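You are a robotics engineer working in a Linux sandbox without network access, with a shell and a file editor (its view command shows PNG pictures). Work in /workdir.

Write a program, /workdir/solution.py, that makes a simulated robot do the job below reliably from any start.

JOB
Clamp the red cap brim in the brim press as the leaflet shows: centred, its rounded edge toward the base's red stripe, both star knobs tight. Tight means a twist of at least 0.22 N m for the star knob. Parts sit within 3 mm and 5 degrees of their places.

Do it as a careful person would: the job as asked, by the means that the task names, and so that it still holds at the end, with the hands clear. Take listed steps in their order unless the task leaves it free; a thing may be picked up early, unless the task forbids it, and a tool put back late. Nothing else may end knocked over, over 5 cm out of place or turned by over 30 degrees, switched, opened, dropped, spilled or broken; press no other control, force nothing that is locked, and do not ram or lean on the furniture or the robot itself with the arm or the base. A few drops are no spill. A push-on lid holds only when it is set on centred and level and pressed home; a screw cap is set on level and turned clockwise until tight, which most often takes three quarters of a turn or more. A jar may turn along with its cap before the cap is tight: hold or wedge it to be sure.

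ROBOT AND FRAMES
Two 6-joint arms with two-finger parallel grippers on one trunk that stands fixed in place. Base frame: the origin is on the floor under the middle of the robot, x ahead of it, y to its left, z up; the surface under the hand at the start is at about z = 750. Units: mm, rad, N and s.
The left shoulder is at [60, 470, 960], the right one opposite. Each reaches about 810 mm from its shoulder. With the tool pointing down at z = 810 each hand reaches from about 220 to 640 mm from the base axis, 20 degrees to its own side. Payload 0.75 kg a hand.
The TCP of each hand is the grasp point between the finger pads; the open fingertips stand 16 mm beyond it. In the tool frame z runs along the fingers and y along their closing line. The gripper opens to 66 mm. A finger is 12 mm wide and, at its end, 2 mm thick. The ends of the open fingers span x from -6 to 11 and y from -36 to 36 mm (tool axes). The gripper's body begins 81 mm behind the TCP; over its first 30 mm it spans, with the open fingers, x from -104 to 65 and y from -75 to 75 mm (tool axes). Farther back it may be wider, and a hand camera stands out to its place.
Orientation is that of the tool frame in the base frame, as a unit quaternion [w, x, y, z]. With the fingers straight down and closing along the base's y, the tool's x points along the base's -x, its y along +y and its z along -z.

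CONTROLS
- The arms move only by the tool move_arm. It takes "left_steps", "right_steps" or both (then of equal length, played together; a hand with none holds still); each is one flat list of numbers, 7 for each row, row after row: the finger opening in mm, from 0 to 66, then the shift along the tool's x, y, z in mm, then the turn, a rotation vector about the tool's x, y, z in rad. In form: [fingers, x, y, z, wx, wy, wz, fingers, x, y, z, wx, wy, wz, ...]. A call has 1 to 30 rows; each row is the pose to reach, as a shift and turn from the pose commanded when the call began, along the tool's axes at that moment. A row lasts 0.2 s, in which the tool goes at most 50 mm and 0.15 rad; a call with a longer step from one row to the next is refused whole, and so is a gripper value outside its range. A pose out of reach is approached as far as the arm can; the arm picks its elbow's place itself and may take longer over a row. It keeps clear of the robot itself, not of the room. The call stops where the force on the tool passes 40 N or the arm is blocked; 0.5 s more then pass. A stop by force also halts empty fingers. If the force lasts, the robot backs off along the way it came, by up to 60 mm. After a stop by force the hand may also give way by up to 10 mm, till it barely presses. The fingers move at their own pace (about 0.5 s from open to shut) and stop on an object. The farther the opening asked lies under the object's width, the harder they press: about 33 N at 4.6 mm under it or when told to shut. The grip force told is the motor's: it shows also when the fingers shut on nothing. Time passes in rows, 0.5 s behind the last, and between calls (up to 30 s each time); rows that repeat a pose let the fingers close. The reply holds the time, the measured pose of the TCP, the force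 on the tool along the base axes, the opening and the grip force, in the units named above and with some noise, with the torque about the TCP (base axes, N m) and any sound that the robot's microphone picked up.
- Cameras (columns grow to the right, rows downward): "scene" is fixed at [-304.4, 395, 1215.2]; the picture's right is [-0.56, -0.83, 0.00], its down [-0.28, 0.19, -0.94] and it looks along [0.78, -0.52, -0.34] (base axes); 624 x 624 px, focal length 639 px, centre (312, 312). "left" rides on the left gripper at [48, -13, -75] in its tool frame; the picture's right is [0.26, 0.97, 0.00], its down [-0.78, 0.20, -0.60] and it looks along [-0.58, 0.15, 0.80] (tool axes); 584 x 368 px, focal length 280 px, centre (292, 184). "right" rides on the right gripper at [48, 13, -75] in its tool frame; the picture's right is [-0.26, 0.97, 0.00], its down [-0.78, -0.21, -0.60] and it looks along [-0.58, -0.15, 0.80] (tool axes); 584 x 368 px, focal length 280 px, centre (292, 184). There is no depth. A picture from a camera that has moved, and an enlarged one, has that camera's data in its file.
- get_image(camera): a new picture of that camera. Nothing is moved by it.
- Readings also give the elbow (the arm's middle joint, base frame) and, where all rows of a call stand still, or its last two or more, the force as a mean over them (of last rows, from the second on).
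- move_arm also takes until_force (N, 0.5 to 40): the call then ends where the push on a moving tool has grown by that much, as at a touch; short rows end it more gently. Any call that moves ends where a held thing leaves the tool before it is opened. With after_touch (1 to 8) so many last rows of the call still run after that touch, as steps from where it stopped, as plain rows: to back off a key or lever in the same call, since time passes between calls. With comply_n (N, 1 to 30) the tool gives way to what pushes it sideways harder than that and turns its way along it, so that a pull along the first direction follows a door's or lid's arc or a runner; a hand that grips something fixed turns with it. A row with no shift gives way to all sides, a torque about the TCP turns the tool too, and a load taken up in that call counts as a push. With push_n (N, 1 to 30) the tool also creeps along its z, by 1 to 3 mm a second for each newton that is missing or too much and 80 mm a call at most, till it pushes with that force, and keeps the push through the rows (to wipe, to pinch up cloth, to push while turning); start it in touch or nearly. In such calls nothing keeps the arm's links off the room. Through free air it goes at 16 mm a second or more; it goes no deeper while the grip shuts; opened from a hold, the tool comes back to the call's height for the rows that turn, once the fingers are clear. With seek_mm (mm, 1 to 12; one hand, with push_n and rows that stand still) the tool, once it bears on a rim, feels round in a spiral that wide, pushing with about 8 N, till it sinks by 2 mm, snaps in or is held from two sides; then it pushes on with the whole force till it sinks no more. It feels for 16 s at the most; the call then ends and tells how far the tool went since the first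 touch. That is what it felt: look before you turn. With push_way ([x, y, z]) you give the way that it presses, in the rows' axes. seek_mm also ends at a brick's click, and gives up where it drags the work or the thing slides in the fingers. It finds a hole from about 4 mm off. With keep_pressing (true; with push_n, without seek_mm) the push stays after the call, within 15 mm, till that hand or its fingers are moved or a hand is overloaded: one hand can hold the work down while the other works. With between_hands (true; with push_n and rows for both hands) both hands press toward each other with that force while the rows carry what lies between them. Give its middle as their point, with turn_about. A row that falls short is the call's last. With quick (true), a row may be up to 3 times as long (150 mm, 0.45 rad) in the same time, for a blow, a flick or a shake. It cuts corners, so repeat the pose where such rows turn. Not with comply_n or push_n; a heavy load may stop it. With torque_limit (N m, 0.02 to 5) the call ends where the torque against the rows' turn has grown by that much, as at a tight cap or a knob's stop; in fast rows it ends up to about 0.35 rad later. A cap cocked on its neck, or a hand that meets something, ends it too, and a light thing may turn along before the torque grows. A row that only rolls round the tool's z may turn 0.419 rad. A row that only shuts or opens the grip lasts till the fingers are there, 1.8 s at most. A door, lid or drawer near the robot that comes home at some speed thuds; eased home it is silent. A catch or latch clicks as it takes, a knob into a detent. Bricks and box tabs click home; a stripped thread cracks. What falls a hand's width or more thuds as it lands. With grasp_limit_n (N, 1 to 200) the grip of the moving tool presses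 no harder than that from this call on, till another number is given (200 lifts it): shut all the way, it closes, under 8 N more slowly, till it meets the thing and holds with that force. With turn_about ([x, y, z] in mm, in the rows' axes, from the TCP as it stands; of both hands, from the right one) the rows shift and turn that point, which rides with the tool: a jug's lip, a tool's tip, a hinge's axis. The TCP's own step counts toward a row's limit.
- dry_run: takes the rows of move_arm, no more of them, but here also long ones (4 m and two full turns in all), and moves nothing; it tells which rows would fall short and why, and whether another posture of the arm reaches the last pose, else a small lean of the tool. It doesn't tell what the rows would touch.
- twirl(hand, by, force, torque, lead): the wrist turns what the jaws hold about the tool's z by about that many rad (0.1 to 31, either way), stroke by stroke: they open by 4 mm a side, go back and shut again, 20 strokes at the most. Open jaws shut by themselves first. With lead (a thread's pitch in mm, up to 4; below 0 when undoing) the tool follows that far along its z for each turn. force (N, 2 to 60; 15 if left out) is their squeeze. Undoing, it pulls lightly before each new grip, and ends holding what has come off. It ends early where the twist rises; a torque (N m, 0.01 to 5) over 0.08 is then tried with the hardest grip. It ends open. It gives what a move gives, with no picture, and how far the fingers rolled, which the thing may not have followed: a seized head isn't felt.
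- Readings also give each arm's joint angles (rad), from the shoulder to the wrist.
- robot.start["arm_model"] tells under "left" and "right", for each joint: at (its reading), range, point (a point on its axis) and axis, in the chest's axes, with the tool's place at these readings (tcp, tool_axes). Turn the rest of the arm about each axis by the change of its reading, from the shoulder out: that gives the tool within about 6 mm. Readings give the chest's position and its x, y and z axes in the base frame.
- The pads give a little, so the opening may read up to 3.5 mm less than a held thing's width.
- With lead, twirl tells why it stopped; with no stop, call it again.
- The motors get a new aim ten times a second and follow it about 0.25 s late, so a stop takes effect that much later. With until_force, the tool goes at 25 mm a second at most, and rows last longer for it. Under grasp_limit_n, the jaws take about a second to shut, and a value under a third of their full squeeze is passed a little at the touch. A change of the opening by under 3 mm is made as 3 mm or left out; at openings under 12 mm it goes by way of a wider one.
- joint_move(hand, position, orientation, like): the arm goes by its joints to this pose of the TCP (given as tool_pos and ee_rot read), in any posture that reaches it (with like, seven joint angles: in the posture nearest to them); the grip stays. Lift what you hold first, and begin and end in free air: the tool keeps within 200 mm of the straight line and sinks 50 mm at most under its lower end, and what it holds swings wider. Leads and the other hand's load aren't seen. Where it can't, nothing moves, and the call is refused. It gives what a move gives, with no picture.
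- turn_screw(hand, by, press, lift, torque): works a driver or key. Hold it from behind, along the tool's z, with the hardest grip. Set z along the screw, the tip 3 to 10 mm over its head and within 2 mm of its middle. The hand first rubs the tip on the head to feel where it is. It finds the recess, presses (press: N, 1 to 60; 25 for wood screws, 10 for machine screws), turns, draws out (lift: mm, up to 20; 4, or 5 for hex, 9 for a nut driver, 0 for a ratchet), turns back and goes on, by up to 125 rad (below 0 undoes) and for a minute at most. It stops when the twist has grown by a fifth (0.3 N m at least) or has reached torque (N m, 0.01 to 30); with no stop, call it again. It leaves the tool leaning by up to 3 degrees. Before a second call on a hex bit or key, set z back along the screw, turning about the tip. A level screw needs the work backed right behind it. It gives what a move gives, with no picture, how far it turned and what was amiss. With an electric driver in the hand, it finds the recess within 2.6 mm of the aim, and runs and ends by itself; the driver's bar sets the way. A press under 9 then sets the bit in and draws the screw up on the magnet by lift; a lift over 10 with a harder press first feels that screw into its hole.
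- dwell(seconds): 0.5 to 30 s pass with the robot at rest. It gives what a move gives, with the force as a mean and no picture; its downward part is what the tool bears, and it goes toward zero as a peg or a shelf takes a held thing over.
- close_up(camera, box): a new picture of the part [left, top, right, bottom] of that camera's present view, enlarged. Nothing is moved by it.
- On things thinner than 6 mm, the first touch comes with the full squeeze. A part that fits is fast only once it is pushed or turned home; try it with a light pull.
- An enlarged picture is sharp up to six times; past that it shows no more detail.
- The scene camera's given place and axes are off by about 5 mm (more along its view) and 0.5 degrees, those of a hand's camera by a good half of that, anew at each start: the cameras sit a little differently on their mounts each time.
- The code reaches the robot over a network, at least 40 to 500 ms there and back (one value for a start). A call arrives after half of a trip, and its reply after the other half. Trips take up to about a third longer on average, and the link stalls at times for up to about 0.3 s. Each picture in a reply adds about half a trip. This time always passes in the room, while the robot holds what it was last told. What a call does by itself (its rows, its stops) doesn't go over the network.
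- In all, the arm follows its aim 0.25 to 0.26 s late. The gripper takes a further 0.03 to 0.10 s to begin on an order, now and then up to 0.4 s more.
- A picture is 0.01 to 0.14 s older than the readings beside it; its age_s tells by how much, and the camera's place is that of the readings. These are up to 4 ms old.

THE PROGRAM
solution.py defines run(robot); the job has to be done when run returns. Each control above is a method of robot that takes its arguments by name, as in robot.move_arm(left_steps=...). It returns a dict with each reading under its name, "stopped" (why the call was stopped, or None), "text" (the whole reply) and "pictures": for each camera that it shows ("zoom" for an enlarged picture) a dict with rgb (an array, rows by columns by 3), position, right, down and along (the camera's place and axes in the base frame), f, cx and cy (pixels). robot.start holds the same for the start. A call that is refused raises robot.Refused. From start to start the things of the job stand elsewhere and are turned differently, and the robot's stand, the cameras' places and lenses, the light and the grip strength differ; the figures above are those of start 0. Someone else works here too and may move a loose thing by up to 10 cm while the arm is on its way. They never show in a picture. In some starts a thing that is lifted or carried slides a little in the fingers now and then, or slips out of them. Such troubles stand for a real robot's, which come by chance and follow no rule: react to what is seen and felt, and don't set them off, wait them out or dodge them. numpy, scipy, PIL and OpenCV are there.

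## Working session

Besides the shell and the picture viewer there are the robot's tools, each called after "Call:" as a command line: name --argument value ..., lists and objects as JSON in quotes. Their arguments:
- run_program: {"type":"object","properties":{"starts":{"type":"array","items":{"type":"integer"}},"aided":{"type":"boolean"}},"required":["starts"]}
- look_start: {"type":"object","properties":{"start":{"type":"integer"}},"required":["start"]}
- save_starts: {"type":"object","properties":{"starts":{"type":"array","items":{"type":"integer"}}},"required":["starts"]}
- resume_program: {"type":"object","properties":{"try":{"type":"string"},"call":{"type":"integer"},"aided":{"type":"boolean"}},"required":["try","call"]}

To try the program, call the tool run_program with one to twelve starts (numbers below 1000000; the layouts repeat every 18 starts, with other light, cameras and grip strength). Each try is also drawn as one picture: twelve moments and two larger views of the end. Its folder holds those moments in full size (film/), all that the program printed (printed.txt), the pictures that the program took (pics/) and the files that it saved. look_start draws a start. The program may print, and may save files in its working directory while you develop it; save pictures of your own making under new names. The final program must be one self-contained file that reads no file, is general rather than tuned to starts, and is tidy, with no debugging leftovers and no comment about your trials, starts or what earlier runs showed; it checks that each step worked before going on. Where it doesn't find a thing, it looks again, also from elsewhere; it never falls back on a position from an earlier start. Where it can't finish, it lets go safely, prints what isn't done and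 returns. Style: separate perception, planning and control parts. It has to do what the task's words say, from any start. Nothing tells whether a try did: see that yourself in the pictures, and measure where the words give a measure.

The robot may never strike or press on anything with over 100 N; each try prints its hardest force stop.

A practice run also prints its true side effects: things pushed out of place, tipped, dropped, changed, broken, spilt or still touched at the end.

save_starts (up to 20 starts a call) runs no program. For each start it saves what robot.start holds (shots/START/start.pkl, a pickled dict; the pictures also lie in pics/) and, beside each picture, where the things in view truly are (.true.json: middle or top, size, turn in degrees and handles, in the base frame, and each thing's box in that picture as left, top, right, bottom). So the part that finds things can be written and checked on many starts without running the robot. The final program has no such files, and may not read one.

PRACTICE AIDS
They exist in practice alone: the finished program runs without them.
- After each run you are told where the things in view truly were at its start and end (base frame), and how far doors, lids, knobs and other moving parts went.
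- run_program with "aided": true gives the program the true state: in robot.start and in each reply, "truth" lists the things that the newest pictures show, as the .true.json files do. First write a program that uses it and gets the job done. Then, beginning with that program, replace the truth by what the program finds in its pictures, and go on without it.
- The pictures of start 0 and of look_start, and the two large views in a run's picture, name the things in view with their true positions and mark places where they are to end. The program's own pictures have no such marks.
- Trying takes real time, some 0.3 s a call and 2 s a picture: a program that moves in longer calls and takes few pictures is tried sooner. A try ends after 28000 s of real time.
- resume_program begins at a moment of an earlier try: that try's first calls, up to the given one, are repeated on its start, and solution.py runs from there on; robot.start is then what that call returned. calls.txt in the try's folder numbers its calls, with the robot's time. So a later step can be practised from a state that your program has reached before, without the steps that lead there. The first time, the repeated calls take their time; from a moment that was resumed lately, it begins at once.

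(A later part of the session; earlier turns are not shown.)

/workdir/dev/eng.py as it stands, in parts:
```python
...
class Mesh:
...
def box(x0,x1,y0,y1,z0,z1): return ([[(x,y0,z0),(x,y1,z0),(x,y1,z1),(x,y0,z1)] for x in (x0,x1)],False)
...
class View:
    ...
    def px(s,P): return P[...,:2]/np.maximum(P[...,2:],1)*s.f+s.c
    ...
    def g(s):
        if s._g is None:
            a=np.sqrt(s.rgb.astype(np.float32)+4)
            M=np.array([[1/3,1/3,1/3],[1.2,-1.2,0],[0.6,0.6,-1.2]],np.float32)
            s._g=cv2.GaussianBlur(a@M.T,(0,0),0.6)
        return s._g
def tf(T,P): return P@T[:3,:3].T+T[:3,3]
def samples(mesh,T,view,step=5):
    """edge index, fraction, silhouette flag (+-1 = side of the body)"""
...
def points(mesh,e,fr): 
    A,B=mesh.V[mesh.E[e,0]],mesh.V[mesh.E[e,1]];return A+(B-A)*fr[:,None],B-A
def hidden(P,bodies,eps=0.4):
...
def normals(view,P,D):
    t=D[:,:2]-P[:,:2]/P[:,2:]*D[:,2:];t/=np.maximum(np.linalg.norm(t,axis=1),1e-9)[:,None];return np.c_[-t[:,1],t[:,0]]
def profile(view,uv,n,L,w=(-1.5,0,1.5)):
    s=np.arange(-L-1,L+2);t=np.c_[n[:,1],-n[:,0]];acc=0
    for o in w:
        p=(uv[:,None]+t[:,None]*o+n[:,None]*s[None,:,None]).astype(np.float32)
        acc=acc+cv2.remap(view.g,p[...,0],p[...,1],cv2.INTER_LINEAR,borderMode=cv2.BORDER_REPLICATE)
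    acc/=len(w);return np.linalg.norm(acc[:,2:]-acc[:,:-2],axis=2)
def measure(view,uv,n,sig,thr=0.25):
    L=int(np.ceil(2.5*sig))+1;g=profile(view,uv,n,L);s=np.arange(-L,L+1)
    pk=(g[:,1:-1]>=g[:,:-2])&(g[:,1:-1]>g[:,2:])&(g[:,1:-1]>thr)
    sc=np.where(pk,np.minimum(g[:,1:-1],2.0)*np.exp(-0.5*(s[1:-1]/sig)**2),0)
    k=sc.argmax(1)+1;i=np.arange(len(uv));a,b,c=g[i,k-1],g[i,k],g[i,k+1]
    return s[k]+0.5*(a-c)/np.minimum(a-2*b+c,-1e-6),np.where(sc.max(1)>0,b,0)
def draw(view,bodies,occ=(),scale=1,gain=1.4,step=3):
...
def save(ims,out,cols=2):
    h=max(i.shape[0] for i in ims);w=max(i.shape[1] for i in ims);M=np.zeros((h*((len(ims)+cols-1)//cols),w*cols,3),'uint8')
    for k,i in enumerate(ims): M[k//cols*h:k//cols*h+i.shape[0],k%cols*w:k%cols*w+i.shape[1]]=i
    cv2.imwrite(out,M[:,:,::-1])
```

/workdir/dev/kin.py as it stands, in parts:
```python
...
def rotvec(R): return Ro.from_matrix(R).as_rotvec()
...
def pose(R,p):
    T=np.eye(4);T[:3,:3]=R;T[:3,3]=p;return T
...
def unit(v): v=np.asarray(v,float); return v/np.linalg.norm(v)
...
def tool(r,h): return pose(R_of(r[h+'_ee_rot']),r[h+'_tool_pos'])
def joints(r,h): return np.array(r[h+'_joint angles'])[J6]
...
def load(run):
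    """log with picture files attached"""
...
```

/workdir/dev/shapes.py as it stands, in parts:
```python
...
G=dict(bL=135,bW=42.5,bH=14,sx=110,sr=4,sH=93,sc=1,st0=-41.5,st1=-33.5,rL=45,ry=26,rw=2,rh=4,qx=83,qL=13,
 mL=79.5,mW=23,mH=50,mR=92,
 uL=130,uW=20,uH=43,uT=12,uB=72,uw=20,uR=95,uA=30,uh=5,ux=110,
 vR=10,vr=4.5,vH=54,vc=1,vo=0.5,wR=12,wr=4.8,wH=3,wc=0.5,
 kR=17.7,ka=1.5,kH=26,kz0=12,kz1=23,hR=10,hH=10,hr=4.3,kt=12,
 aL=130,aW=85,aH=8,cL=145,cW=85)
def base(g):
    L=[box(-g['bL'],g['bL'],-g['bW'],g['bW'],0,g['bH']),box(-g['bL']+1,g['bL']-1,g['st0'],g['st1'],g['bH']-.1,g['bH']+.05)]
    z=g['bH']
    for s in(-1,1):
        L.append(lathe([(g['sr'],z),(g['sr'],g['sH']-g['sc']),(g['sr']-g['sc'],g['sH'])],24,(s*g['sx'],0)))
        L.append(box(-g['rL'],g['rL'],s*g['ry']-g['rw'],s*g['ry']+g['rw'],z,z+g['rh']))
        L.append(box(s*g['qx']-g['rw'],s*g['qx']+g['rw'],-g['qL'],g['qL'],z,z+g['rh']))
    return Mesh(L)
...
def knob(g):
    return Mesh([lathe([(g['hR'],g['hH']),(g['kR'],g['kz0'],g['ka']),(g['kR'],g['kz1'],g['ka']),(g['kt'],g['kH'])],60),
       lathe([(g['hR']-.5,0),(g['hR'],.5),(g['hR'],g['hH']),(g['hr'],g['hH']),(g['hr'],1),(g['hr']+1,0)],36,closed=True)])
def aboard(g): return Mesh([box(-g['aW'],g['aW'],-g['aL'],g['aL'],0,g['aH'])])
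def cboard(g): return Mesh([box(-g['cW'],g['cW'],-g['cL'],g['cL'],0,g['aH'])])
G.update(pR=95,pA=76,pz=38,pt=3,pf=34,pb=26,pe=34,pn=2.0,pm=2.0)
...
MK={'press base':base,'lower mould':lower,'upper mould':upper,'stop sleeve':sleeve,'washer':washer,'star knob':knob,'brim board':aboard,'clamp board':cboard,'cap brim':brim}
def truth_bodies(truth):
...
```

View /workdir/v/a.png

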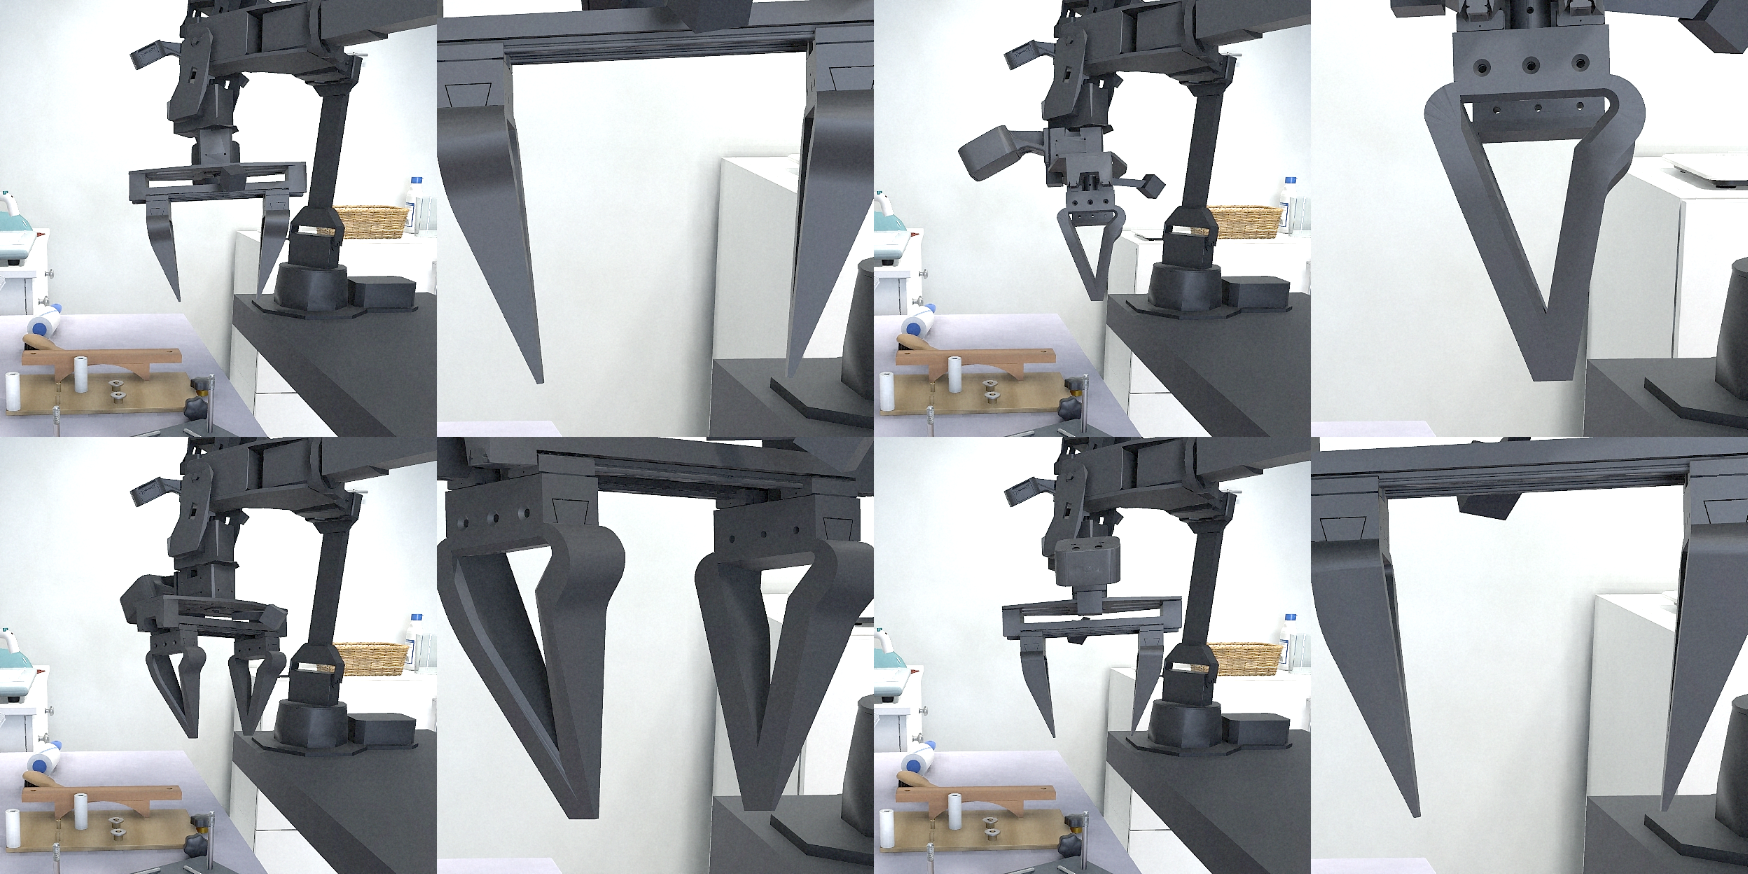

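View /workdir/v/b.png

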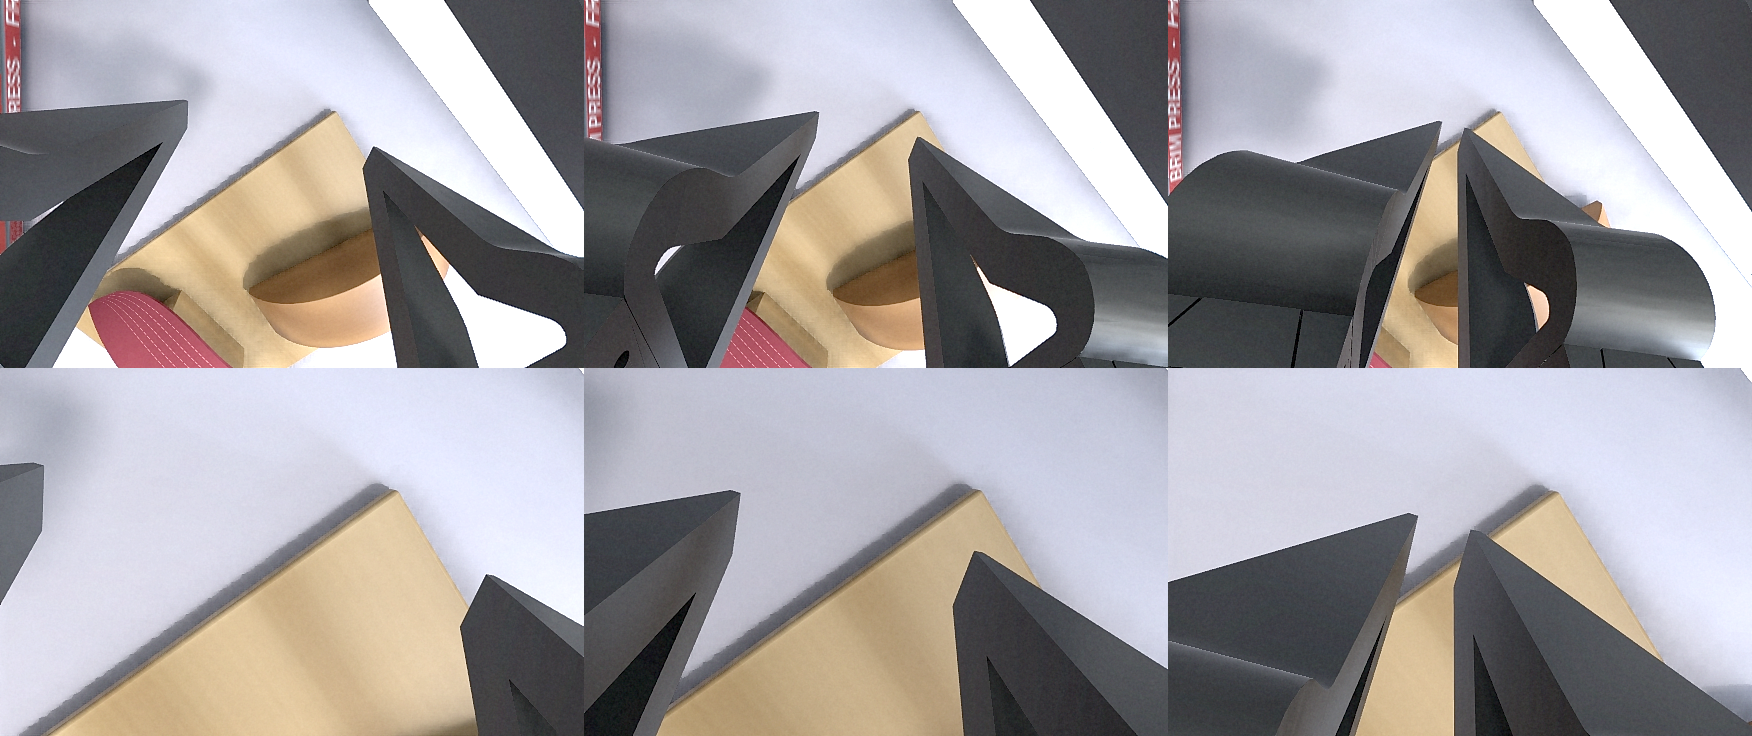

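```bash
cd /workdir/dev; cat >> shapes.py <<'E'
G.update(fx0=-3.5,fx1=8.5,fy0=0,fy1=2,gx0=-27,gx1=13,gy0=4.5,gy1=21)
def finger(g,s,grow=0):
    secs=[(16,g['fx0'],g['fx1'],g['fy0'],g['fy1']),(-36,g['gx0'],g['gx1'],g['gy0'],g['gy1'])]
    if grow: secs=[(16+grow,)+secs[0][1:],secs[1],(-46,-32,21,5,24),(-56,-37,25,6,27),(-64,-36,25,6,27),(-82,-28,16,6,27)]
    return Mesh([([[(a-grow,s*(c-grow),z),(b+grow,s*(c-grow),z),(b+grow,s*(d+grow),z),(a-grow,s*(d+grow),z)] for z,a,b,c,d in secs],False)])
E
cat > ba.py <<'E'
from shapes import *
import scipy.sparse as sp, scipy.sparse.linalg as spl, json, os
if os.path.exists('G.json'): G.update(json.load(open('G.json')))
FB=[finger(G,s,3.0) for s in(1,-1)]
def expm(d): return pose(rot(d[3:]),d[:3])
def get_views(run,upto=None):
    log=load(run);out=[];last=log[0][2]
    mount={h:inv(tool(last,h))@View(last['pictures'][h]).T0 for h in('left','right')}
    for i,(n,k,r,t) in enumerate(log[:upto]):
        if 'left_opening' in r: last=r
        if n in('close_up','get_image'):
            v=View(list(r['pictures'].values())[0]);v.cam=k['camera'];v.i=i;v.run=run;v.occ=[];v.read=last;v.tag=t
            if v.cam!='scene':
                v.mount=mount[v.cam];v.open=last[v.cam+'_opening']
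                v.occ=[(m,inv(v.mount)@pose(np.eye(3),[0,s*v.open/2,0])) for m,s in zip(FB,(1,-1))]
            out.append(v)
    return log,out
def collect(v,bodies,step):
    B=[(m,inv(v.T)@T) for m,T in bodies];out=[]
    for bi,(m,T) in enumerate(B):
        c=tf(T,m.V)
        if c[:,2].max()<20: continue
        u=v.px(c)
        if (u.max(0)<-20).any() or (u.min(0)>(v.w+20,v.h+20)).any(): continue
        e,fr,sil=samples(m,T,v,step);p,d=points(m,e,fr);P=tf(T,p);uv=v.px(P)
        ok=(uv>4).all(1)&(uv<(v.w-5,v.h-5)).all(1)
        e,fr,sil,P,d,uv=[a[ok] for a in(e,fr,sil,P,d,uv)]
        if not len(P): continue
        ok=~hidden(P,B+v.occ)
        e,fr,sil,P,d,uv=[a[ok] for a in(e,fr,sil,P,d,uv)]
        if len(P): out.append(dict(b=bi,e=e,fr=fr,sil=sil,P=P,uv=uv,n=normals(v,P,d@T[:3,:3].T)))
    return out
def shift_search(v,bodies,deg=7,rolls=(-4,-2,0,2,4)):
    k=max(1,v.f/200);sm=cv2.resize(v.g,None,fx=1/k,fy=1/k,interpolation=cv2.INTER_AREA)
    gx=cv2.Sobel(sm,cv2.CV_32F,1,0)/4;gy=cv2.Sobel(sm,cv2.CV_32F,0,1)/4
    mag=np.sqrt((gx**2+gy**2).sum(2));Rr=int(np.radians(deg)*v.f/k*1.3)
    maps=[]
    for a in np.arange(8)*np.pi/8:
        c=np.linalg.norm(gx*np.cos(a)+gy*np.sin(a),axis=2);m=(c/(mag+1e-6))**4*np.minimum(mag/0.8,1)
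        maps.append(np.pad(cv2.GaussianBlur(m,(0,0),0.8),Rr,constant_values=0.2))
    best=(-1,)
    T0=v.T.copy()
    for ro in rolls:
        v.T=T0@pose(rot([0,0,np.radians(ro)]),[0,0,0]);S=collect(v,bodies,3*k)
        if not S: continue
        uv=np.vstack([s['uv'][s['sil']] for s in S])/k;n=np.vstack([s['n'][s['sil']] for s in S])
        if len(uv)<10: continue
        b=np.round(np.arctan2(n[:,1],n[:,0])/np.pi*8).astype(int)%8;acc=0
        for (x,y),bb in zip(np.clip(uv.round().astype(int),0,(sm.shape[1]-1,sm.shape[0]-1)),b): acc=acc+maps[bb][y:y+2*Rr+1,x:x+2*Rr+1]
        acc=acc/len(uv);y,x=np.unravel_index(acc.argmax(),acc.shape)
        if acc.max()>best[0]: best=(acc.max(),v.T.copy(),uv.mean(0)*k,np.array([x-Rr,y-Rr])*k)
    if best[0]<0: v.T=T0;return 0
    a=unit(np.r_[(best[2]-v.c)/v.f,1]);b=unit(np.r_[(best[2]+best[3]-v.c)/v.f,1])
    v.T=best[1]@pose(rot(np.cross(b,a)),[0,0,0]);return best[0]
def rows(v,s,sig):
    off,st=measure(v,s['uv'],s['n'],sig);P=s['P'];n=s['n']
    a=np.c_[n,-(n*P[:,:2]).sum(1)/P[:,2]]*v.f/P[:,2:]
    w=np.minimum(st/1.0,1)/(1+(off/(0.6*sig+.3))**2)*np.where(s['sil'],1,0.5)
    return off,w,a,st
def refine_view(v,bodies,sigs=(6,4,3,2,1.5,1,1),ps=15,pr=0.1):
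    for sig in sigs:
        S=collect(v,bodies,5);H=np.diag([1/ps**2]*3+[1/pr**2]*3);D=inv(v.T0)@v.T;g=-H@np.r_[D[:3,3],rotvec(D[:3,:3])];good=tot=0
        for s in S:
            off,w,a,st=rows(v,s,sig);J=-np.c_[a,np.cross(s['P'],a)];w=w/sig**2/4
            H+=J.T@(J*w[:,None]);g+=J.T@(w*off);good+=((abs(off)<1.2)&(st>0)&s['sil']).sum();tot+=s['sil'].sum()
        v.T=v.T@expm(np.linalg.solve(H,g))
    v.q=good/max(tot,1);v.tot=tot;v.cov=np.linalg.inv(H);return v.q
E
cat > t2.py <<'E'
from ba import *
M={k:f(G) for k,f in MK.items()}
out=[]
for run,upto in [(f'../runs/005_start{s}',None) for s in(2,12,16)]+[(f'../runs/006_start{s}',n) for s,n in((3,100),(7,200),(10,110),(17,120))]:
    log,V=get_views(run,upto);TB=truth_bodies(log[0][2]['truth']);B=[(M[n],T) for n,T in TB];prev=None
    for v in V:
        if v.f>300 and prev is not None and prev.cam==v.cam and (v.cam=='scene' or v.i==prev.i+1):
            v.T=v.T0@inv(prev.T0)@prev.T; refine_view(v,B,(8,5,3,2,1.5,1.5),*((5,.01) if v.cam=='scene' else (15,.1)))
        else:
            shift_search(v,B,*((2,(0,)) if v.cam=='scene' else ()));refine_view(v,B,(6,4,3,2,1.5,1,1),*((5,.01) if v.cam=='scene' else (15,.1)));prev=v
        v._g=None
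    print(run,np.round([v.q for v in V],1),flush=True)
    out.append((run,upto,TB,[(v.T,v.q) for v in V]))
pickle.dump(out,open('init.pkl','wb'))
E
time OMP_NUM_THREADS=1 python3 t2.py 2>&1 | tr -d '\n' | sed 's/\.\.\/runs/\n/g; s/0\././g; s/ \+/ /g'
```

```text
/005_start2 [.8 .7 .8 .7 .7 .7 .6 .8 .8 .8 .8 .8 .8 .8 .8 .8 .9 .8 .9 .7 .7 .7 .7 .7 .7 .8 .7 .9 .8 .8 .8 .8 .8 .8 .7 .8 .9 .5 .7 .8 .8 .6 .8 .6 .7 .7 .7 .6 .7 .7 .6 .6 .7 .6 .7 .8 .6 .8 .8 .7 .6 .7 .7 .7 .7 .7 .7 .7 .7 .7 .7 .7 .8 .5 .7 .8 .5 .7 .7 .8 .8 .8 .8 .6 .7 .8 .8 .8 .8 .7 .7 .8 .7 .8 .8 .3 .8 .7 .8 .7 .7 .7 .7 .7 .7 .6 .7 .7 .7 .8 .7 .8 .7 .8 .8 .8 .8 .8 .8 .8 .8 .8 .8 .8 .8 .8 .7 .8 .8 .8 .7 .5 .8 .8 .8 .8 .8 .8 .8 .8 .8 .8 .8 .8]
/005_start12 [.8 .7 .7 .8 .7 .5 .6 .8 .8 .8 .8 .8 .8 .8 .8 .8 .8 .8 .7 .7 .6 .6 .6 .8 .6 .7 .7 .7 .7 .7 .7 .7 .7 .7 .7 .7 .4 .8 .5 .7 .8 .5 .7 .7 .8 .7 .8 .7 .7 .8 .7 .8 .8 .7 .7 .6 .8 .7 .8 .7 .8 .7 .7 .7 .8 .7 .7 .6 .7 .7 .7 .7 .8 .4 .7 .8 .5 .8 .8 .9 .9 .8 .8 .8 .9 .8 .9 .8 .8 .9 .8 .8 .8 .8 .8 .7 .7 .8 .8 .8 .7 .7 .8 .7 .7 .7 .8 .8 .7 .7 .8 .8 .5 .8 .8 .8 .8 .8 .8 .8 .8 .8 .8 .8 .8 .8 .8 .9 .9 .9 .9 .8 .8 .9 .9 .9 .9 .9 .9 .8 .8 .9 .9 .9]
/005_start16 [.7 .7 .8 .8 .7 .8 .7 .8 .8 .8 .8 .9 .9 .8 .8 .8 .8 .8 .9 .8 .8 .8 .6 .7 .6 .8 .8 .8 .8 .8 .8 .8 .8 .8 .8 .8 .8 .7 .7 .8 .9 .8 .6 .7 .8 .8 .7 .8 .7 .7 .7 .7 .7 .8 .7 .8 .8 .8 .8 .8 .7 .9 .8 .8 .8 .8 .8 .8 .8 .9 .8 .9 .8 .4 .7 .8 .5 .7 .7 .8 .8 .8 .8 .8 .8 .8 .8 .8 .8 .8 .7 .8 .7 .8 .8 .5 .7 .8 .8 .7 .8 .7 .7 .8 .8 .7 .8 .7 .7 .7 .8 .8 .7 .4 .8 .8 .8 .8 .8 .8 .8 .8 .8 .8 .8 .8 1. .8 .6 .8 .8 .8 .8 .8 .8 .8 .8 .8 .8 .8 .8 .8 .8 .8]
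/006_start3 [.8 .7 .4 .4 .7 .7 .6 .5 .6 .5 .7 .5 .6 .5 .8 .7 .6 .9 .8 .8 .7 .8 .7 .8 .8 .8 .9 .8 .8 .9 .9 .8 .9 .8 .7 .8 .9 .8 .9 .8 .8 .8 .7 .7 .3 .7 .3]
/006_start7 [.8 .7 .4 .6 .8 .6 .5 .6 .8 .7 .8 .6 .4 .3 .7 .8 .6 .8 .9 .9 .9 .8 .8 .9 .8 .9 1. .9 .9 .9 .9 .9 .9 .9 .9 .8 .7 .8 .7 .8 .6 .9 .8 .9 .7 .7 .5 .5 .2 .7 .6 .7 .4]
/006_start10 [.8 .7 .5 .4 .5 .6 .6 .5 .4 .6 .6 .6 .6 .5 .5 .7 .8 .6 .7 .5 .9 .9 .9 .7 .8 .8 .8 .8 .8 .8 .8 .8 .7 .7 .7 .9 .7 1. .8 .8 .8 .8 .8 .7 .7 .5 .7 .4 .7 .4 .8 .3]
/006_start17 [.8 .6 .4 .3 .7 .5 .6 .5 .5 .6 .6 .5 .5 .5 .6 .7 .6 .7 .7 .8 .9 .9 .9 .9 .7 .8 .8 .9 1. .8 .8 .9 .8 .9 .7 .6 .9 .7 .7 .9 .8 .7 .8 .8 .8 .5 .7 .6 .4 .7 .4 .8 .2 .7 .4]
real	2m45.541s
user	2m44.161s
sys	0m1.452s
```

```bash
cd /workdir/dev; cat > t3.py <<'E'
from ba import *
import sys
init=pickle.load(open('state.pkl' if os.path.exists('state.pkl') else 'init.pkl','rb'))
fresh=not os.path.exists('state.pkl')
runs=[]
for run,upto,TB,VT in init:
    log,V=get_views(run,upto);T0=truth_bodies(log[0][2]['truth'])
    for v,(T,q) in zip(V,VT): v.T=T;v.q=q
    runs.append(dict(run=run,upto=upto,B=[[n,T.copy()] for n,T in TB],T0=T0,V=V,use=[v for v in V if v.q>0.28 and not('005' in run and log[v.i-1][0]=='move_arm')]))
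M={k:f(G) for k,f in MK.items()}
if fresh:
  for r in runs:
    for b in r['B']:
        if b[0]=='star knob':
            sc=[]
            for a in range(0,60,5):
                T=b[1]@pose(rot([0,0,np.radians(a)]),[0,0,0]);t=0
                for v in r['use'][::2 if '005' in r['run'] else 1]:
                    for s in collect(v,[(M[b[0]],T)],5): t+=np.minimum(profile(v,s['uv'][s['sil']],s['n'][s['sil']],1).max(1),2).sum() if s['sil'].any() else 0
                sc.append(t)
            b[1]=b[1]@pose(rot([0,0,np.radians(5*np.argmax(sc))]),[0,0,0]);print('knob',5*np.argmax(sc),end=';')
fixed=set('bL aH cL aL vH wH uH mH kH pz sH'.split())|{k for k in G if k[0] in'fg'}|set(os.environ.get('FIX','').split())
fixed-=set(os.environ.get('FREE','').split())
keys=[k for k in G if k not in fixed];G0=dict(G)
for sig in eval(sys.argv[1]):
    M={k:f(G) for k,f in MK.items()};dV={k:[] for k in MK}
    for j,key in enumerate(keys):
        for k,f in MK.items():
            d=(f({**G,key:G[key]+1e-3}).V-M[k].V)/1e-3
            if np.abs(d).max()>1e-6: dV[k].append((j,d))
    n=len(keys)
    for r in runs: r['o']=n;n+=6*len(r['B'])
    H=np.zeros((n,n));g=np.zeros(n);back=[];tot=good=0
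    for j,k in enumerate(keys): H[j,j]+=1 if k not in('pn','pm') else 20
    for r in runs:
        for bi,((nm,T),(_,T0)) in enumerate(zip(r['B'],r['T0'])):
            o=r['o']+6*bi;w=np.array([.4,.4,.15,.002,.002,.008])
            if nm in('star knob','washer','stop sleeve'): w[5]=1
            if nm=='cap brim': w[:]=(1,1,.4,.02,.02,.01)
            if nm=='washer': w[2]=.4
            e=np.r_[T0[:3,3]-T[:3,3],rotvec(T0[:3,:3]@T[:3,:3].T)]
            if w[5]==1: e[5]=0;e[3:5]=np.cross(T[:3,2],T0[:3,2])[:2]
            H[o:o+6,o:o+6]+=np.diag(30/w**2);g[o:o+6]+=30*e/w**2
        B=[(M[nm],T) for nm,T in r['B']]
        for v in r['use']:
            S=collect(v,B,5);ps,pr=(5,.02) if v.cam=='scene' else (20,.1)
            A=np.diag([1/ps**2]*3+[1/pr**2]*3);D=inv(v.T0)@v.T;ga=-A@np.r_[D[:3,3],rotvec(D[:3,:3])];C=np.zeros((6,n));gd=tt=0
            for s in S:
                nm,T=r['B'][s['b']];sg=max(1.,sig*v.f/np.median(s['P'][:,2])) ;off,w,a,st=rows(v,s,sg);w=w/max(sg,1)**2
                Jc=-np.c_[a,np.cross(s['P'],a)];aw=a@v.T[:3,:3].T;Pw=tf(v.T,s['P']);ao=aw@T[:3,:3];m=M[nm]
                J=[aw,np.cross(Pw-T[:3,3],aw)]+[((d[m.E[s['e'],0]]*(1-s['fr'])[:,None]+d[m.E[s['e'],1]]*s['fr'][:,None])*ao).sum(1)[:,None] for j,d in dV[nm]]
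                J=np.hstack(J);ix=np.r_[r['o']+6*s['b']+np.arange(6),[j for j,d in dV[nm]]].astype(int)
                H[np.ix_(ix,ix)]+=J.T@(J*w[:,None]);g[ix]+=J.T@(w*off);A+=Jc.T@(Jc*w[:,None]);ga+=Jc.T@(w*off);C[:,ix]+=Jc.T@(J*w[:,None])
                gd+=((abs(off)<1.)&(st>0)&s['sil']).sum();tt+=s['sil'].sum()
            good+=gd;tot+=tt;v.q=gd/max(tt,1)
            Ai=np.linalg.inv(A);nz=np.nonzero(np.abs(C).sum(0))[0];Cn=C[:,nz];H[np.ix_(nz,nz)]-=Cn.T@Ai@Cn;g[nz]-=Cn.T@Ai@ga;back.append((v,Ai,ga,nz,Cn))
            if '005' in r['run'] or 1: v._g=None
    x=np.linalg.solve(H,g)
    for j,k in enumerate(keys): G[k]+=x[j]
    for r in runs:
        for bi,b in enumerate(r['B']):
            d=x[r['o']+6*bi:][:6];b[1]=pose(rot(d[3:])@b[1][:3,:3],b[1][:3,3]+d[:3])
    for v,Ai,ga,nz,Cn in back: v.T=v.T@expm(Ai@(ga-Cn@x[nz]))
    print(sig,round(good/tot,3),flush=True)
print({k:round(float(G[k]),2) for k in keys})
json.dump(G,open('G.json','w'))
pickle.dump([(r['run'],r['upto'],r['B'],[(v.T,v.q) for v in r['V']]) for r in runs],open('state.pkl','wb'))
E
time OMP_NUM_THREADS=1 python3 t3.py "[2,2,1.5,1.5,1,1,.7,.7,.5,.5,.3,.3]"
cat > t4.py <<'E'
from ba import *
M={k:f(G) for k,f in MK.items()};ims=[]
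st={s[0]:s for s in pickle.load(open('state.pkl','rb'))}
for s,i in eval(sys.argv[1]):
    run,upto,B,VT=st[f'../runs/006_start{s}'];log,V=get_views(run,upto)
    v,(T,q)=[(v,t) for v,t in zip(V,VT) if v.i==i][0];v.T=T
    ims.append(draw(v,[(M[n],T) for n,T in B],v.occ,step=3,gain=1.7))
save(ims,'../v/a.png',3)
E
sed -i '1i import sys' t4.py; python3 t4.py "[(17,5),(17,10),(3,7),(7,15),(3,8),(17,12),(17,42),(17,21),(7,97)]"
```

```text
knob 30;knob 30;knob 35;knob 30;knob 35;knob 30;knob 35;knob 30;knob 30;knob 30;knob 30;knob 30;knob 30;2 0.621
2 0.715
1.5 0.748
1.5 0.77
1 0.782
1 0.799
0.7 0.81
0.7 0.821
0.5 0.828
0.5 0.835
0.3 0.841
0.3 0.847
{'bW': 41.03, 'bH': 14.0, 'sx': 112.25, 'sr': 3.73, 'sc': 0.75, 'st0': -40.78, 'st1': -31.73, 'rL': 49.93, 'ry': 26.83, 'rw': 1.8, 'rh': 4.72, 'qx': 83.7, 'qL': 15.9, 'mL': 79.62, 'mW': 22.8, 'mR': 94.92, 'uL': 130.25, 'uW': 19.82, 'uT': 13.94, 'uB': 77.37, 'uw': 20.15, 'uR': 98.24, 'uA': 29.2, 'uh': 4.69, 'ux': 112.39, 'vR': 10.02, 'vr': 4.33, 'vc': 0.28, 'vo': 0.28, 'wR': 11.87, 'wr': 4.39, 'wc': 0.23, 'kR': 17.27, 'ka': 1.54, 'kz0': 12.91, 'kz1': 23.29, 'hR': 9.84, 'hH': 9.56, 'hr': 4.33, 'kt': 15.76, 'aW': 84.37, 'cW': 84.62, 'pR': 96.73, 'pA': 75.93, 'pt': 1.67, 'pf': 34.15, 'pb': 24.02, 'pe': 34.11, 'pn': 2.51, 'pm': 2.17}
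real	2m2.863s
user	2m1.250s
sys	0m1.300s
```

View /workdir/v/a.png

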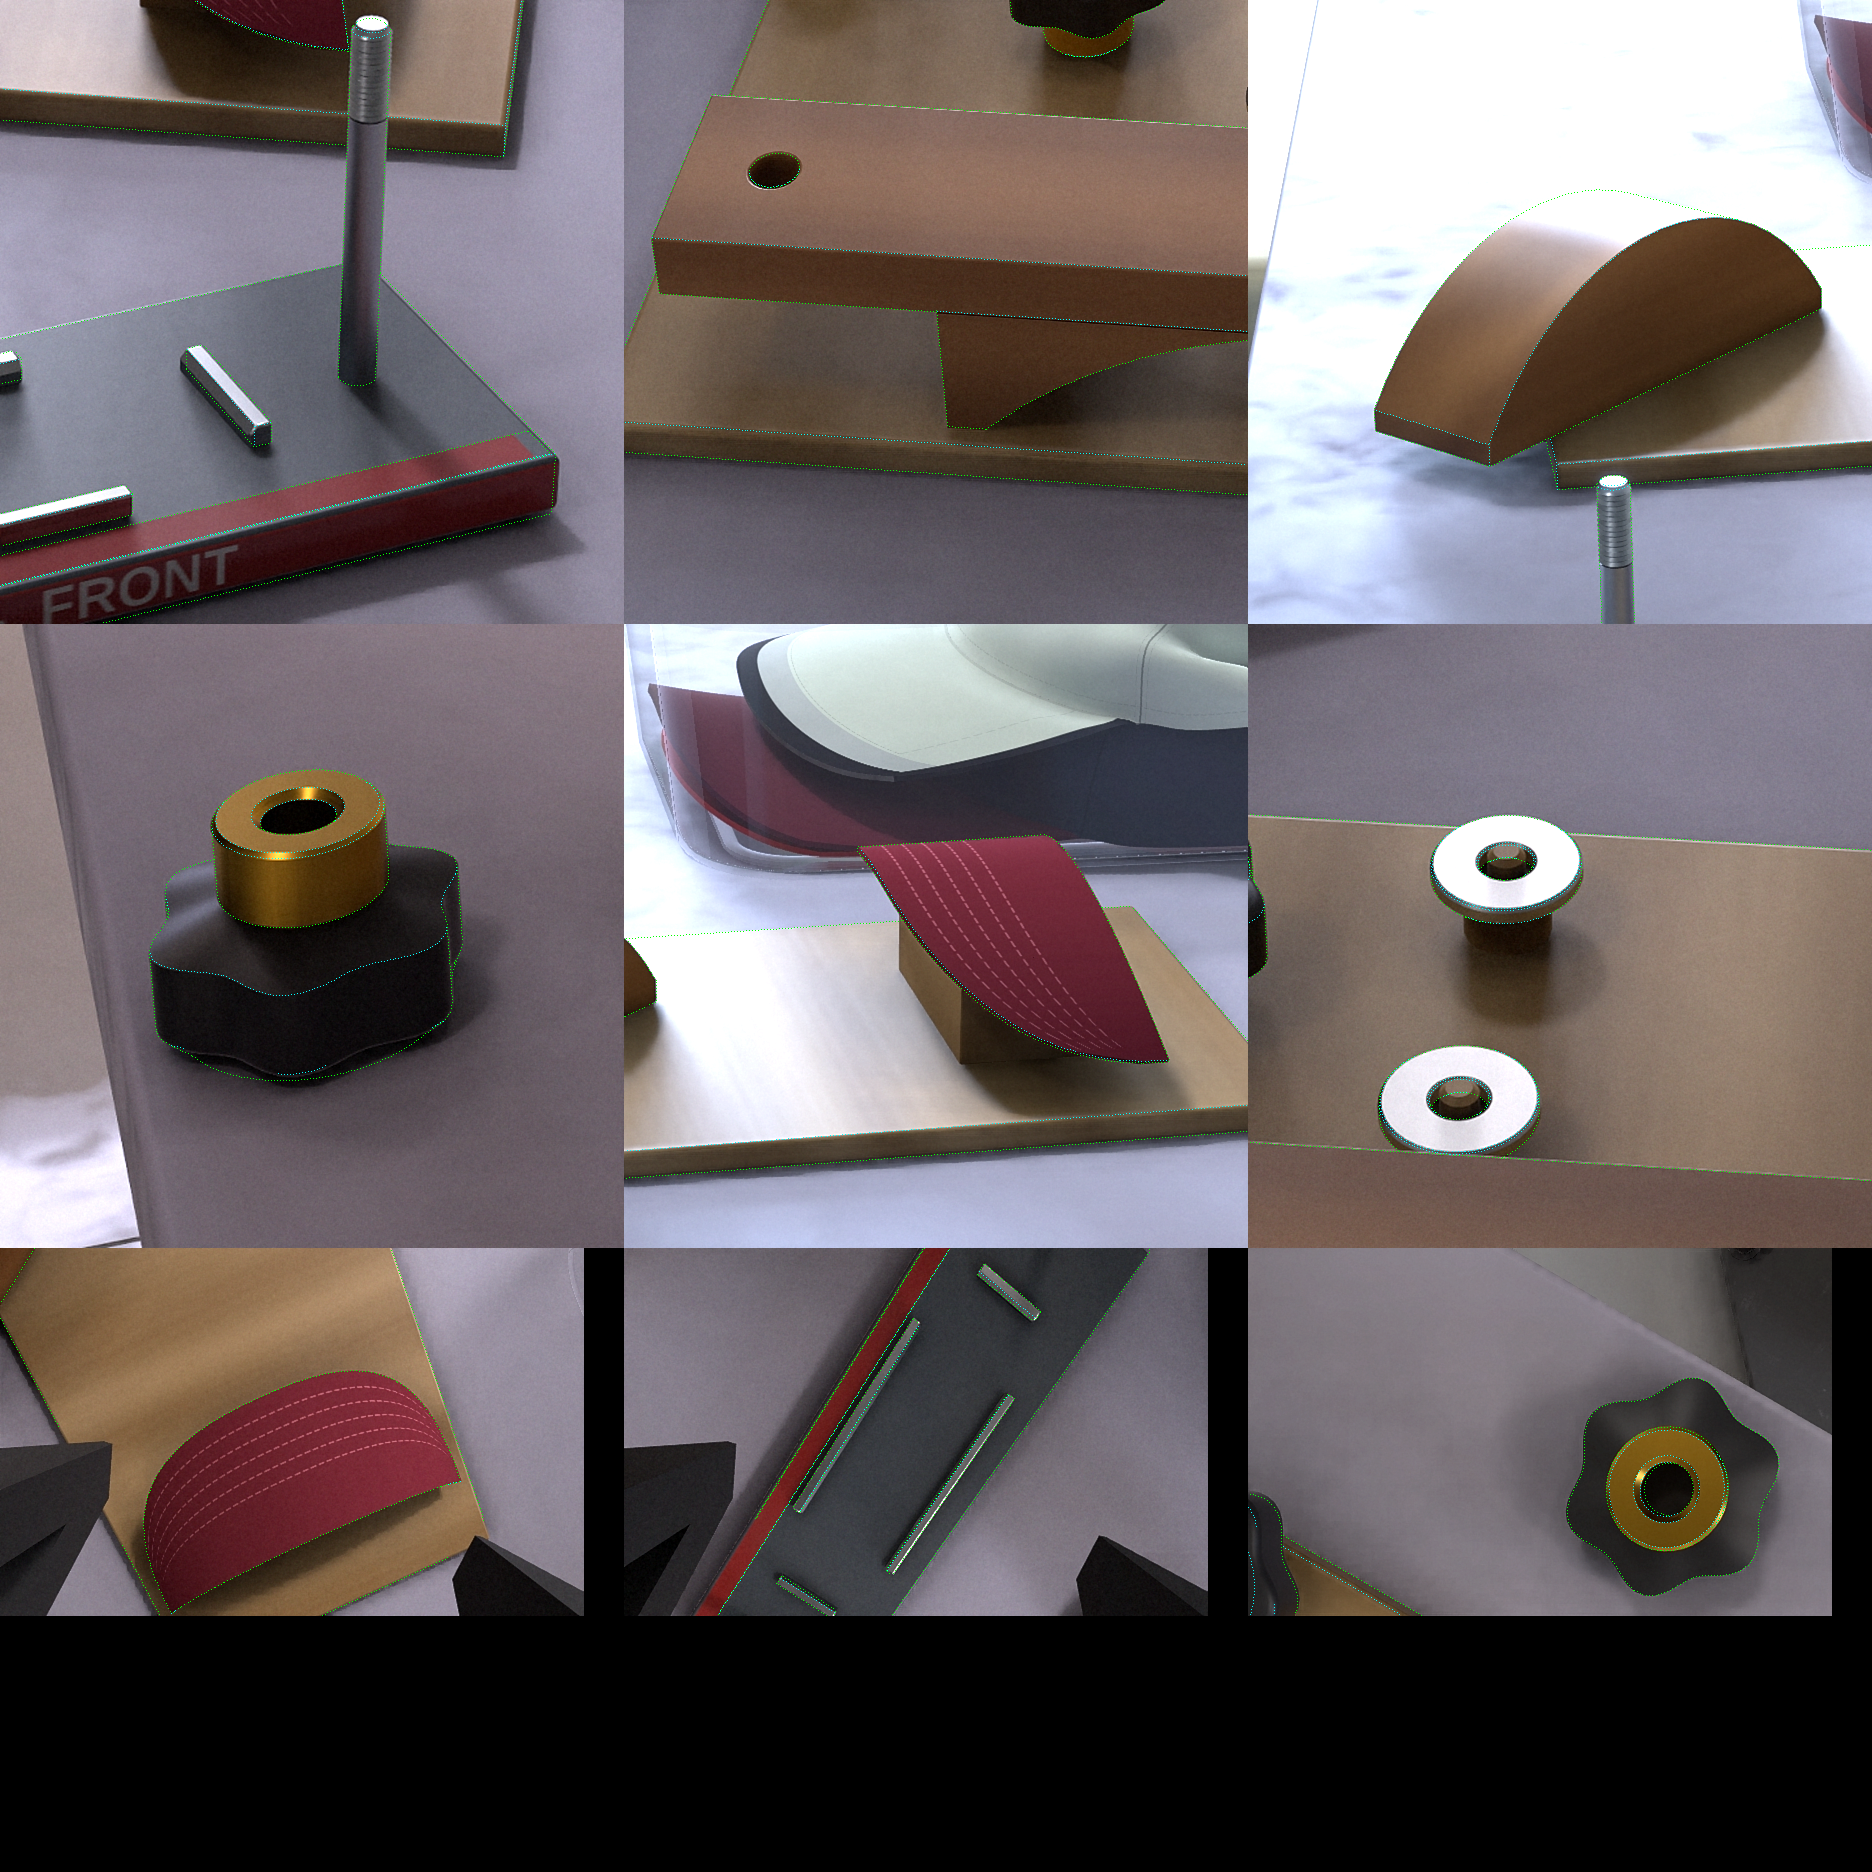

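```bash
cd /workdir/dev; python3 - <<'E'
import re,json
s=open('shapes.py').read()
s=s.replace("def base(g):","""def slab(a,b,h,c,z=0): return ([[(-a+i,-b+i,z+k),(a-i,-b+i,z+k),(a-i,b-i,z+k),(-a+i,b-i,z+k)] for i,k in ((0,0),(0,h-c),(c,h))],False)
G.update(bc=1,ac=1,sL=130,rc=1,kz2=25.5,sr2=3.7,sz=75)
def rail(a,b,z,h,c,x,y): return (np.array(slab(a,b,h,c,z)[0])+(x,y,0),False)
def base(g):""")
s=s.replace("box(-g['bL'],g['bL'],-g['bW'],g['bW'],0,g['bH']),box(-g['bL']+1,g['bL']-1,","slab(g['bL'],g['bW'],g['bH'],g['bc']),box(-g['sL'],g['sL'],")
s=s.replace("box(-g['rL'],g['rL'],s*g['ry']-g['rw'],s*g['ry']+g['rw'],z,z+g['rh'])","rail(g['rL'],g['rw'],z,g['rh'],g['rc'],0,s*g['ry'])")
s=s.replace("box(s*g['qx']-g['rw'],s*g['qx']+g['rw'],-g['qL'],g['qL'],z,z+g['rh'])","rail(g['rw'],g['qL'],z,g['rh'],g['rc'],s*g['qx'],0)")
s=s.replace("[(g['sr'],z),(g['sr'],g['sH']-g['sc']),(g['sr']-g['sc'],g['sH'])]","[(g['sr'],z),(g['sr'],g['sz']),(g['sr2'],g['sz']+.2),(g['sr2'],g['sH']-g['sc']),(g['sr2']-g['sc'],g['sH'])]")
s=s.replace("box(-g['aW'],g['aW'],-g['aL'],g['aL'],0,g['aH'])","slab(g['aW'],g['aL'],g['aH'],g['ac'])").replace("box(-g['cW'],g['cW'],-g['cL'],g['cL'],0,g['aH'])","slab(g['cW'],g['cL'],g['aH'],g['ac'])")
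s=s.replace("(g['kt'],g['kH'])]","(g['kt'],g['kz2'],g['ka']*g['kt']/g['kR']),(3,g['kH'])]")
open('shapes.py','w').write(s)
G=json.load(open('G.json'));G.update(bW=42,aW=85,cW=85,rw=2,rh=5,sr=3.9,kt=15,pt=2.8,vc=1,vo=.5,vr=4.4,bc=.7,ac=.7,rc=.8);json.dump(G,open('G.json','w'))
E
time FIX="aW cW bH mW uW uL" FREE="sH pz" OMP_NUM_THREADS=1 python3 t3.py "[1,.7,.5,.5,.3,.3,.2,.2,.2,.2]" | tail -2
cat > t5.py <<'E'
from ba import *
np.set_printoptions(precision=2,suppress=True,linewidth=200)
M={k:f(G) for k,f in MK.items()};D=[]
for run,upto,B,VT in pickle.load(open('state.pkl','rb')):
    if '005' not in run: continue
    log,V=get_views(run,upto);BB=[(M[n],T) for n,T in B]
    K={h:Kin(log[0][2]['arm_model'][h]) for h in('left','right')}
    for v,(T,q) in zip(V,VT):
        v.T=T;refine_view(v,BB,(2,1.5,1,1,1));v._g=None
        qq,_=K[v.cam].ik(v.T0@inv(v.mount),joints(v.read,v.cam))
        D.append(dict(run=run,h=v.cam,T=v.T,T0=v.T0,cov=v.cov,ok=v.q,q=qq,mount=v.mount,K=K[v.cam],i=v.i,small=log[v.i-1][0]=='move_arm',cmd=v.tag[1],F=np.r_[v.read[v.cam+'_ft_force'],v.read[v.cam+'_wrist_torque']]))
pickle.dump(D,open('cams.pkl','wb'))
for d in D[:24]:
    E=d['T']@inv(d['mount']);N=d['T0']@inv(d['mount']);q2,_=d['K'].ik(E,d['q'])
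    print(d['i'],round(d['ok'],1),'dp',E[:3,3]-N[:3,3],'dr',np.degrees(rotvec(E[:3,:3]@N[:3,:3].T)),'dq',np.degrees(q2-d['q']),'q',d['q'])
E
OMP_NUM_THREADS=1 python3 t5.py
```

```text
0.2 0.852
{'bW': 41.09, 'sx': 112.23, 'sr': 3.74, 'sH': 92.89, 'sc': 0.9, 'st0': -40.72, 'st1': -31.7, 'rL': 49.98, 'ry': 26.94, 'rw': 1.8, 'rh': 4.61, 'qx': 83.66, 'qL': 15.95, 'mL': 79.75, 'mR': 95.26, 'uT': 13.93, 'uB': 77.32, 'uw': 20.23, 'uR': 98.05, 'uA': 29.15, 'uh': 4.78, 'ux': 112.34, 'vR': 10.05, 'vr': 4.41, 'vc': 1.03, 'vo': 0.58, 'wR': 11.99, 'wr': 4.35, 'wc': 0.48, 'kR': 17.36, 'ka': 1.52, 'kz0': 12.84, 'kz1': 22.76, 'hR': 9.9, 'hH': 9.48, 'hr': 4.34, 'kt': 17.17, 'bc': 0.14, 'ac': 0.08, 'sL': 130.34, 'rc': -0.1, 'kz2': 23.82, 'sr2': 3.89, 'sz': 73.17, 'pR': 97.73, 'pA': 76.35, 'pz': 37.82, 'pt': 1.92, 'pf': 34.1, 'pb': 24.26, 'pe': 34.15, 'pn': 2.52, 'pm': 2.17}
5 0.9 dp [-3.68 -8.2   4.6 ] dr [-1.08 -1.56 -0.4 ] dq [ 1.01  0.63 -1.7  -1.08  0.05  0.72] q [ 1.3   0.64  0.92 -0.64  1.77 -1.59]
8 0.9 dp [-4.03 -8.67  4.58] dr [-0.99 -1.35 -0.53] dq [ 1.26  0.25 -0.96 -0.97 -0.04  1.16] q [ 1.26  0.28  1.55 -0.55  1.4  -1.58]
11 0.9 dp [ 0.89 -3.66  3.17] dr [ 0.04 -1.61  0.41] dq [ 0.69 -0.38 -0.02 -1.03 -0.85  1.23] q [ 0.68  0.49  1.24  0.03  1.45 -1.61]
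14 0.9 dp [-1.94 -4.88  5.59] dr [ 0.05 -1.38 -0.18] dq [ 1.4  -0.64 -0.12 -1.53 -0.02  1.88] q [ 0.68 -0.04  2.   -0.15  0.92 -2.79]
17 0.9 dp [-1.82 -5.19  4.  ] dr [-0.63 -1.87 -0.1 ] dq [ 1.24 -0.29 -0.07 -1.67 -0.63  1.79] q [ 1.1   0.17  1.67 -0.24  1.22  0.5 ]
20 0.9 dp [-3.5  -2.05  4.9 ] dr [ 0.03 -1.38 -0.15] dq [ 1.57 -1.34  0.46 -2.82 -0.34  3.29] q [ 0.68 -0.24  2.4   0.13  0.53  2.43]
23 0.8 dp [-1.48 -4.94  3.92] dr [-0.61 -1.88 -0.03] dq [ 0.93 -0.34 -0.04 -1.41 -0.72  1.38] q [ 1.12  0.61  1.18 -0.19  1.43  0.86]
26 0.9 dp [-1.11 -4.45  4.42] dr [-0.46 -1.68  0.28] dq [ 0.93 -0.51  0.08 -1.19 -0.86  1.46] q [ 0.87  0.31  1.39 -0.08  1.34 -1.7 ]
28 0.8 dp [-1.22 -4.79  4.42] dr [-0.48 -1.69  0.23] dq [ 0.97 -0.47  0.03 -1.19 -0.82  1.48] q [ 0.88  0.31  1.4  -0.11  1.34 -1.7 ]
30 0.9 dp [-1.11 -4.73  4.53] dr [-0.46 -1.68  0.25] dq [ 0.96 -0.46 -0.02 -1.19 -0.77  1.49] q [ 0.88  0.3   1.42 -0.1   1.33 -1.69]
32 0.9 dp [-1.23 -4.71  4.34] dr [-0.42 -1.69  0.25] dq [ 0.98 -0.5   0.07 -1.2  -0.84  1.51] q [ 0.87  0.32  1.41 -0.09  1.33 -1.72]
34 0.9 dp [-0.8  -4.3   4.46] dr [-0.41 -1.67  0.28] dq [ 0.89 -0.52  0.07 -1.16 -0.84  1.43] q [ 0.85  0.32  1.41 -0.07  1.33 -1.68]
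36 0.9 dp [-0.98 -4.49  4.39] dr [-0.42 -1.69  0.27] dq [ 0.93 -0.51  0.07 -1.18 -0.85  1.46] q [ 0.85  0.32  1.39 -0.09  1.35 -1.69]
38 0.9 dp [-1.14 -4.6   4.57] dr [-0.44 -1.69  0.27] dq [ 0.96 -0.49  0.05 -1.2  -0.83  1.48] q [ 0.86  0.31  1.38 -0.1   1.35 -1.69]
40 0.9 dp [-1.35 -4.57  4.76] dr [-0.42 -1.67  0.26] dq [ 0.98 -0.51  0.03 -1.22 -0.76  1.5 ] q [ 0.86  0.3   1.4  -0.1   1.33 -1.69]
42 0.9 dp [-0.65 -4.35  4.42] dr [-0.41 -1.63  0.31] dq [ 0.88 -0.47  0.01 -1.13 -0.82  1.41] q [ 0.83  0.3   1.39 -0.08  1.34 -1.7 ]
44 0.9 dp [-1.16 -4.86  4.55] dr [-0.4  -1.7   0.31] dq [ 1.   -0.43 -0.09 -1.21 -0.74  1.54] q [ 0.88  0.3   1.4  -0.07  1.36 -1.68]
46 0.9 dp [-1.09 -4.76  4.65] dr [-0.48 -1.67  0.27] dq [ 0.95 -0.45 -0.04 -1.18 -0.78  1.47] q [ 0.88  0.3   1.4  -0.1   1.34 -1.71]
49 0.9 dp [-1.97 -6.58  4.63] dr [-0.62 -1.55 -0.33] dq [ 1.37 -0.06 -0.69 -1.17  0.13  1.59] q [ 1.19  0.06  1.96 -0.33  1.25  0.81]
52 0.9 dp [ 2.53 -1.73  1.85] dr [ 0.43 -1.64  0.22] dq [ 0.55 -0.37 -0.13 -1.1  -0.81  1.06] q [ 0.6   0.32  1.61  0.19  1.42 -0.87]
55 0.9 dp [ 1.99 -1.13  2.1 ] dr [ 0.52 -1.55  0.71] dq [ 0.45 -0.52  0.18 -1.11 -1.03  1.08] q [ 0.54  0.51  1.19  0.27  1.56 -0.94]
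58 0.8 dp [-0.57 -5.98  3.83] dr [ 0.33 -1.69 -0.03] dq [ 1.11 -0.21 -0.31 -1.19 -0.27  1.45] q [ 0.69  0.5   1.3  -0.2   1.49 -2.89]
61 0.9 dp [ 0.78 -4.32  1.88] dr [-0.49 -1.6   0.01] dq [ 0.64 -0.37  0.21 -0.79 -1.17  1.06] q [ 0.8   0.43  1.44 -0.13  1.38 -1.09]
64 0.9 dp [ 0.27 -0.95  2.02] dr [ 0.83 -1.16  0.68] dq [ 0.62 -0.47 -0.01 -1.43 -0.62  1.43] q [0.63 0.42 1.34 0.46 1.34 1.63]
real	1m41.529s
user	1m41.156s
sys	0m0.320s
```

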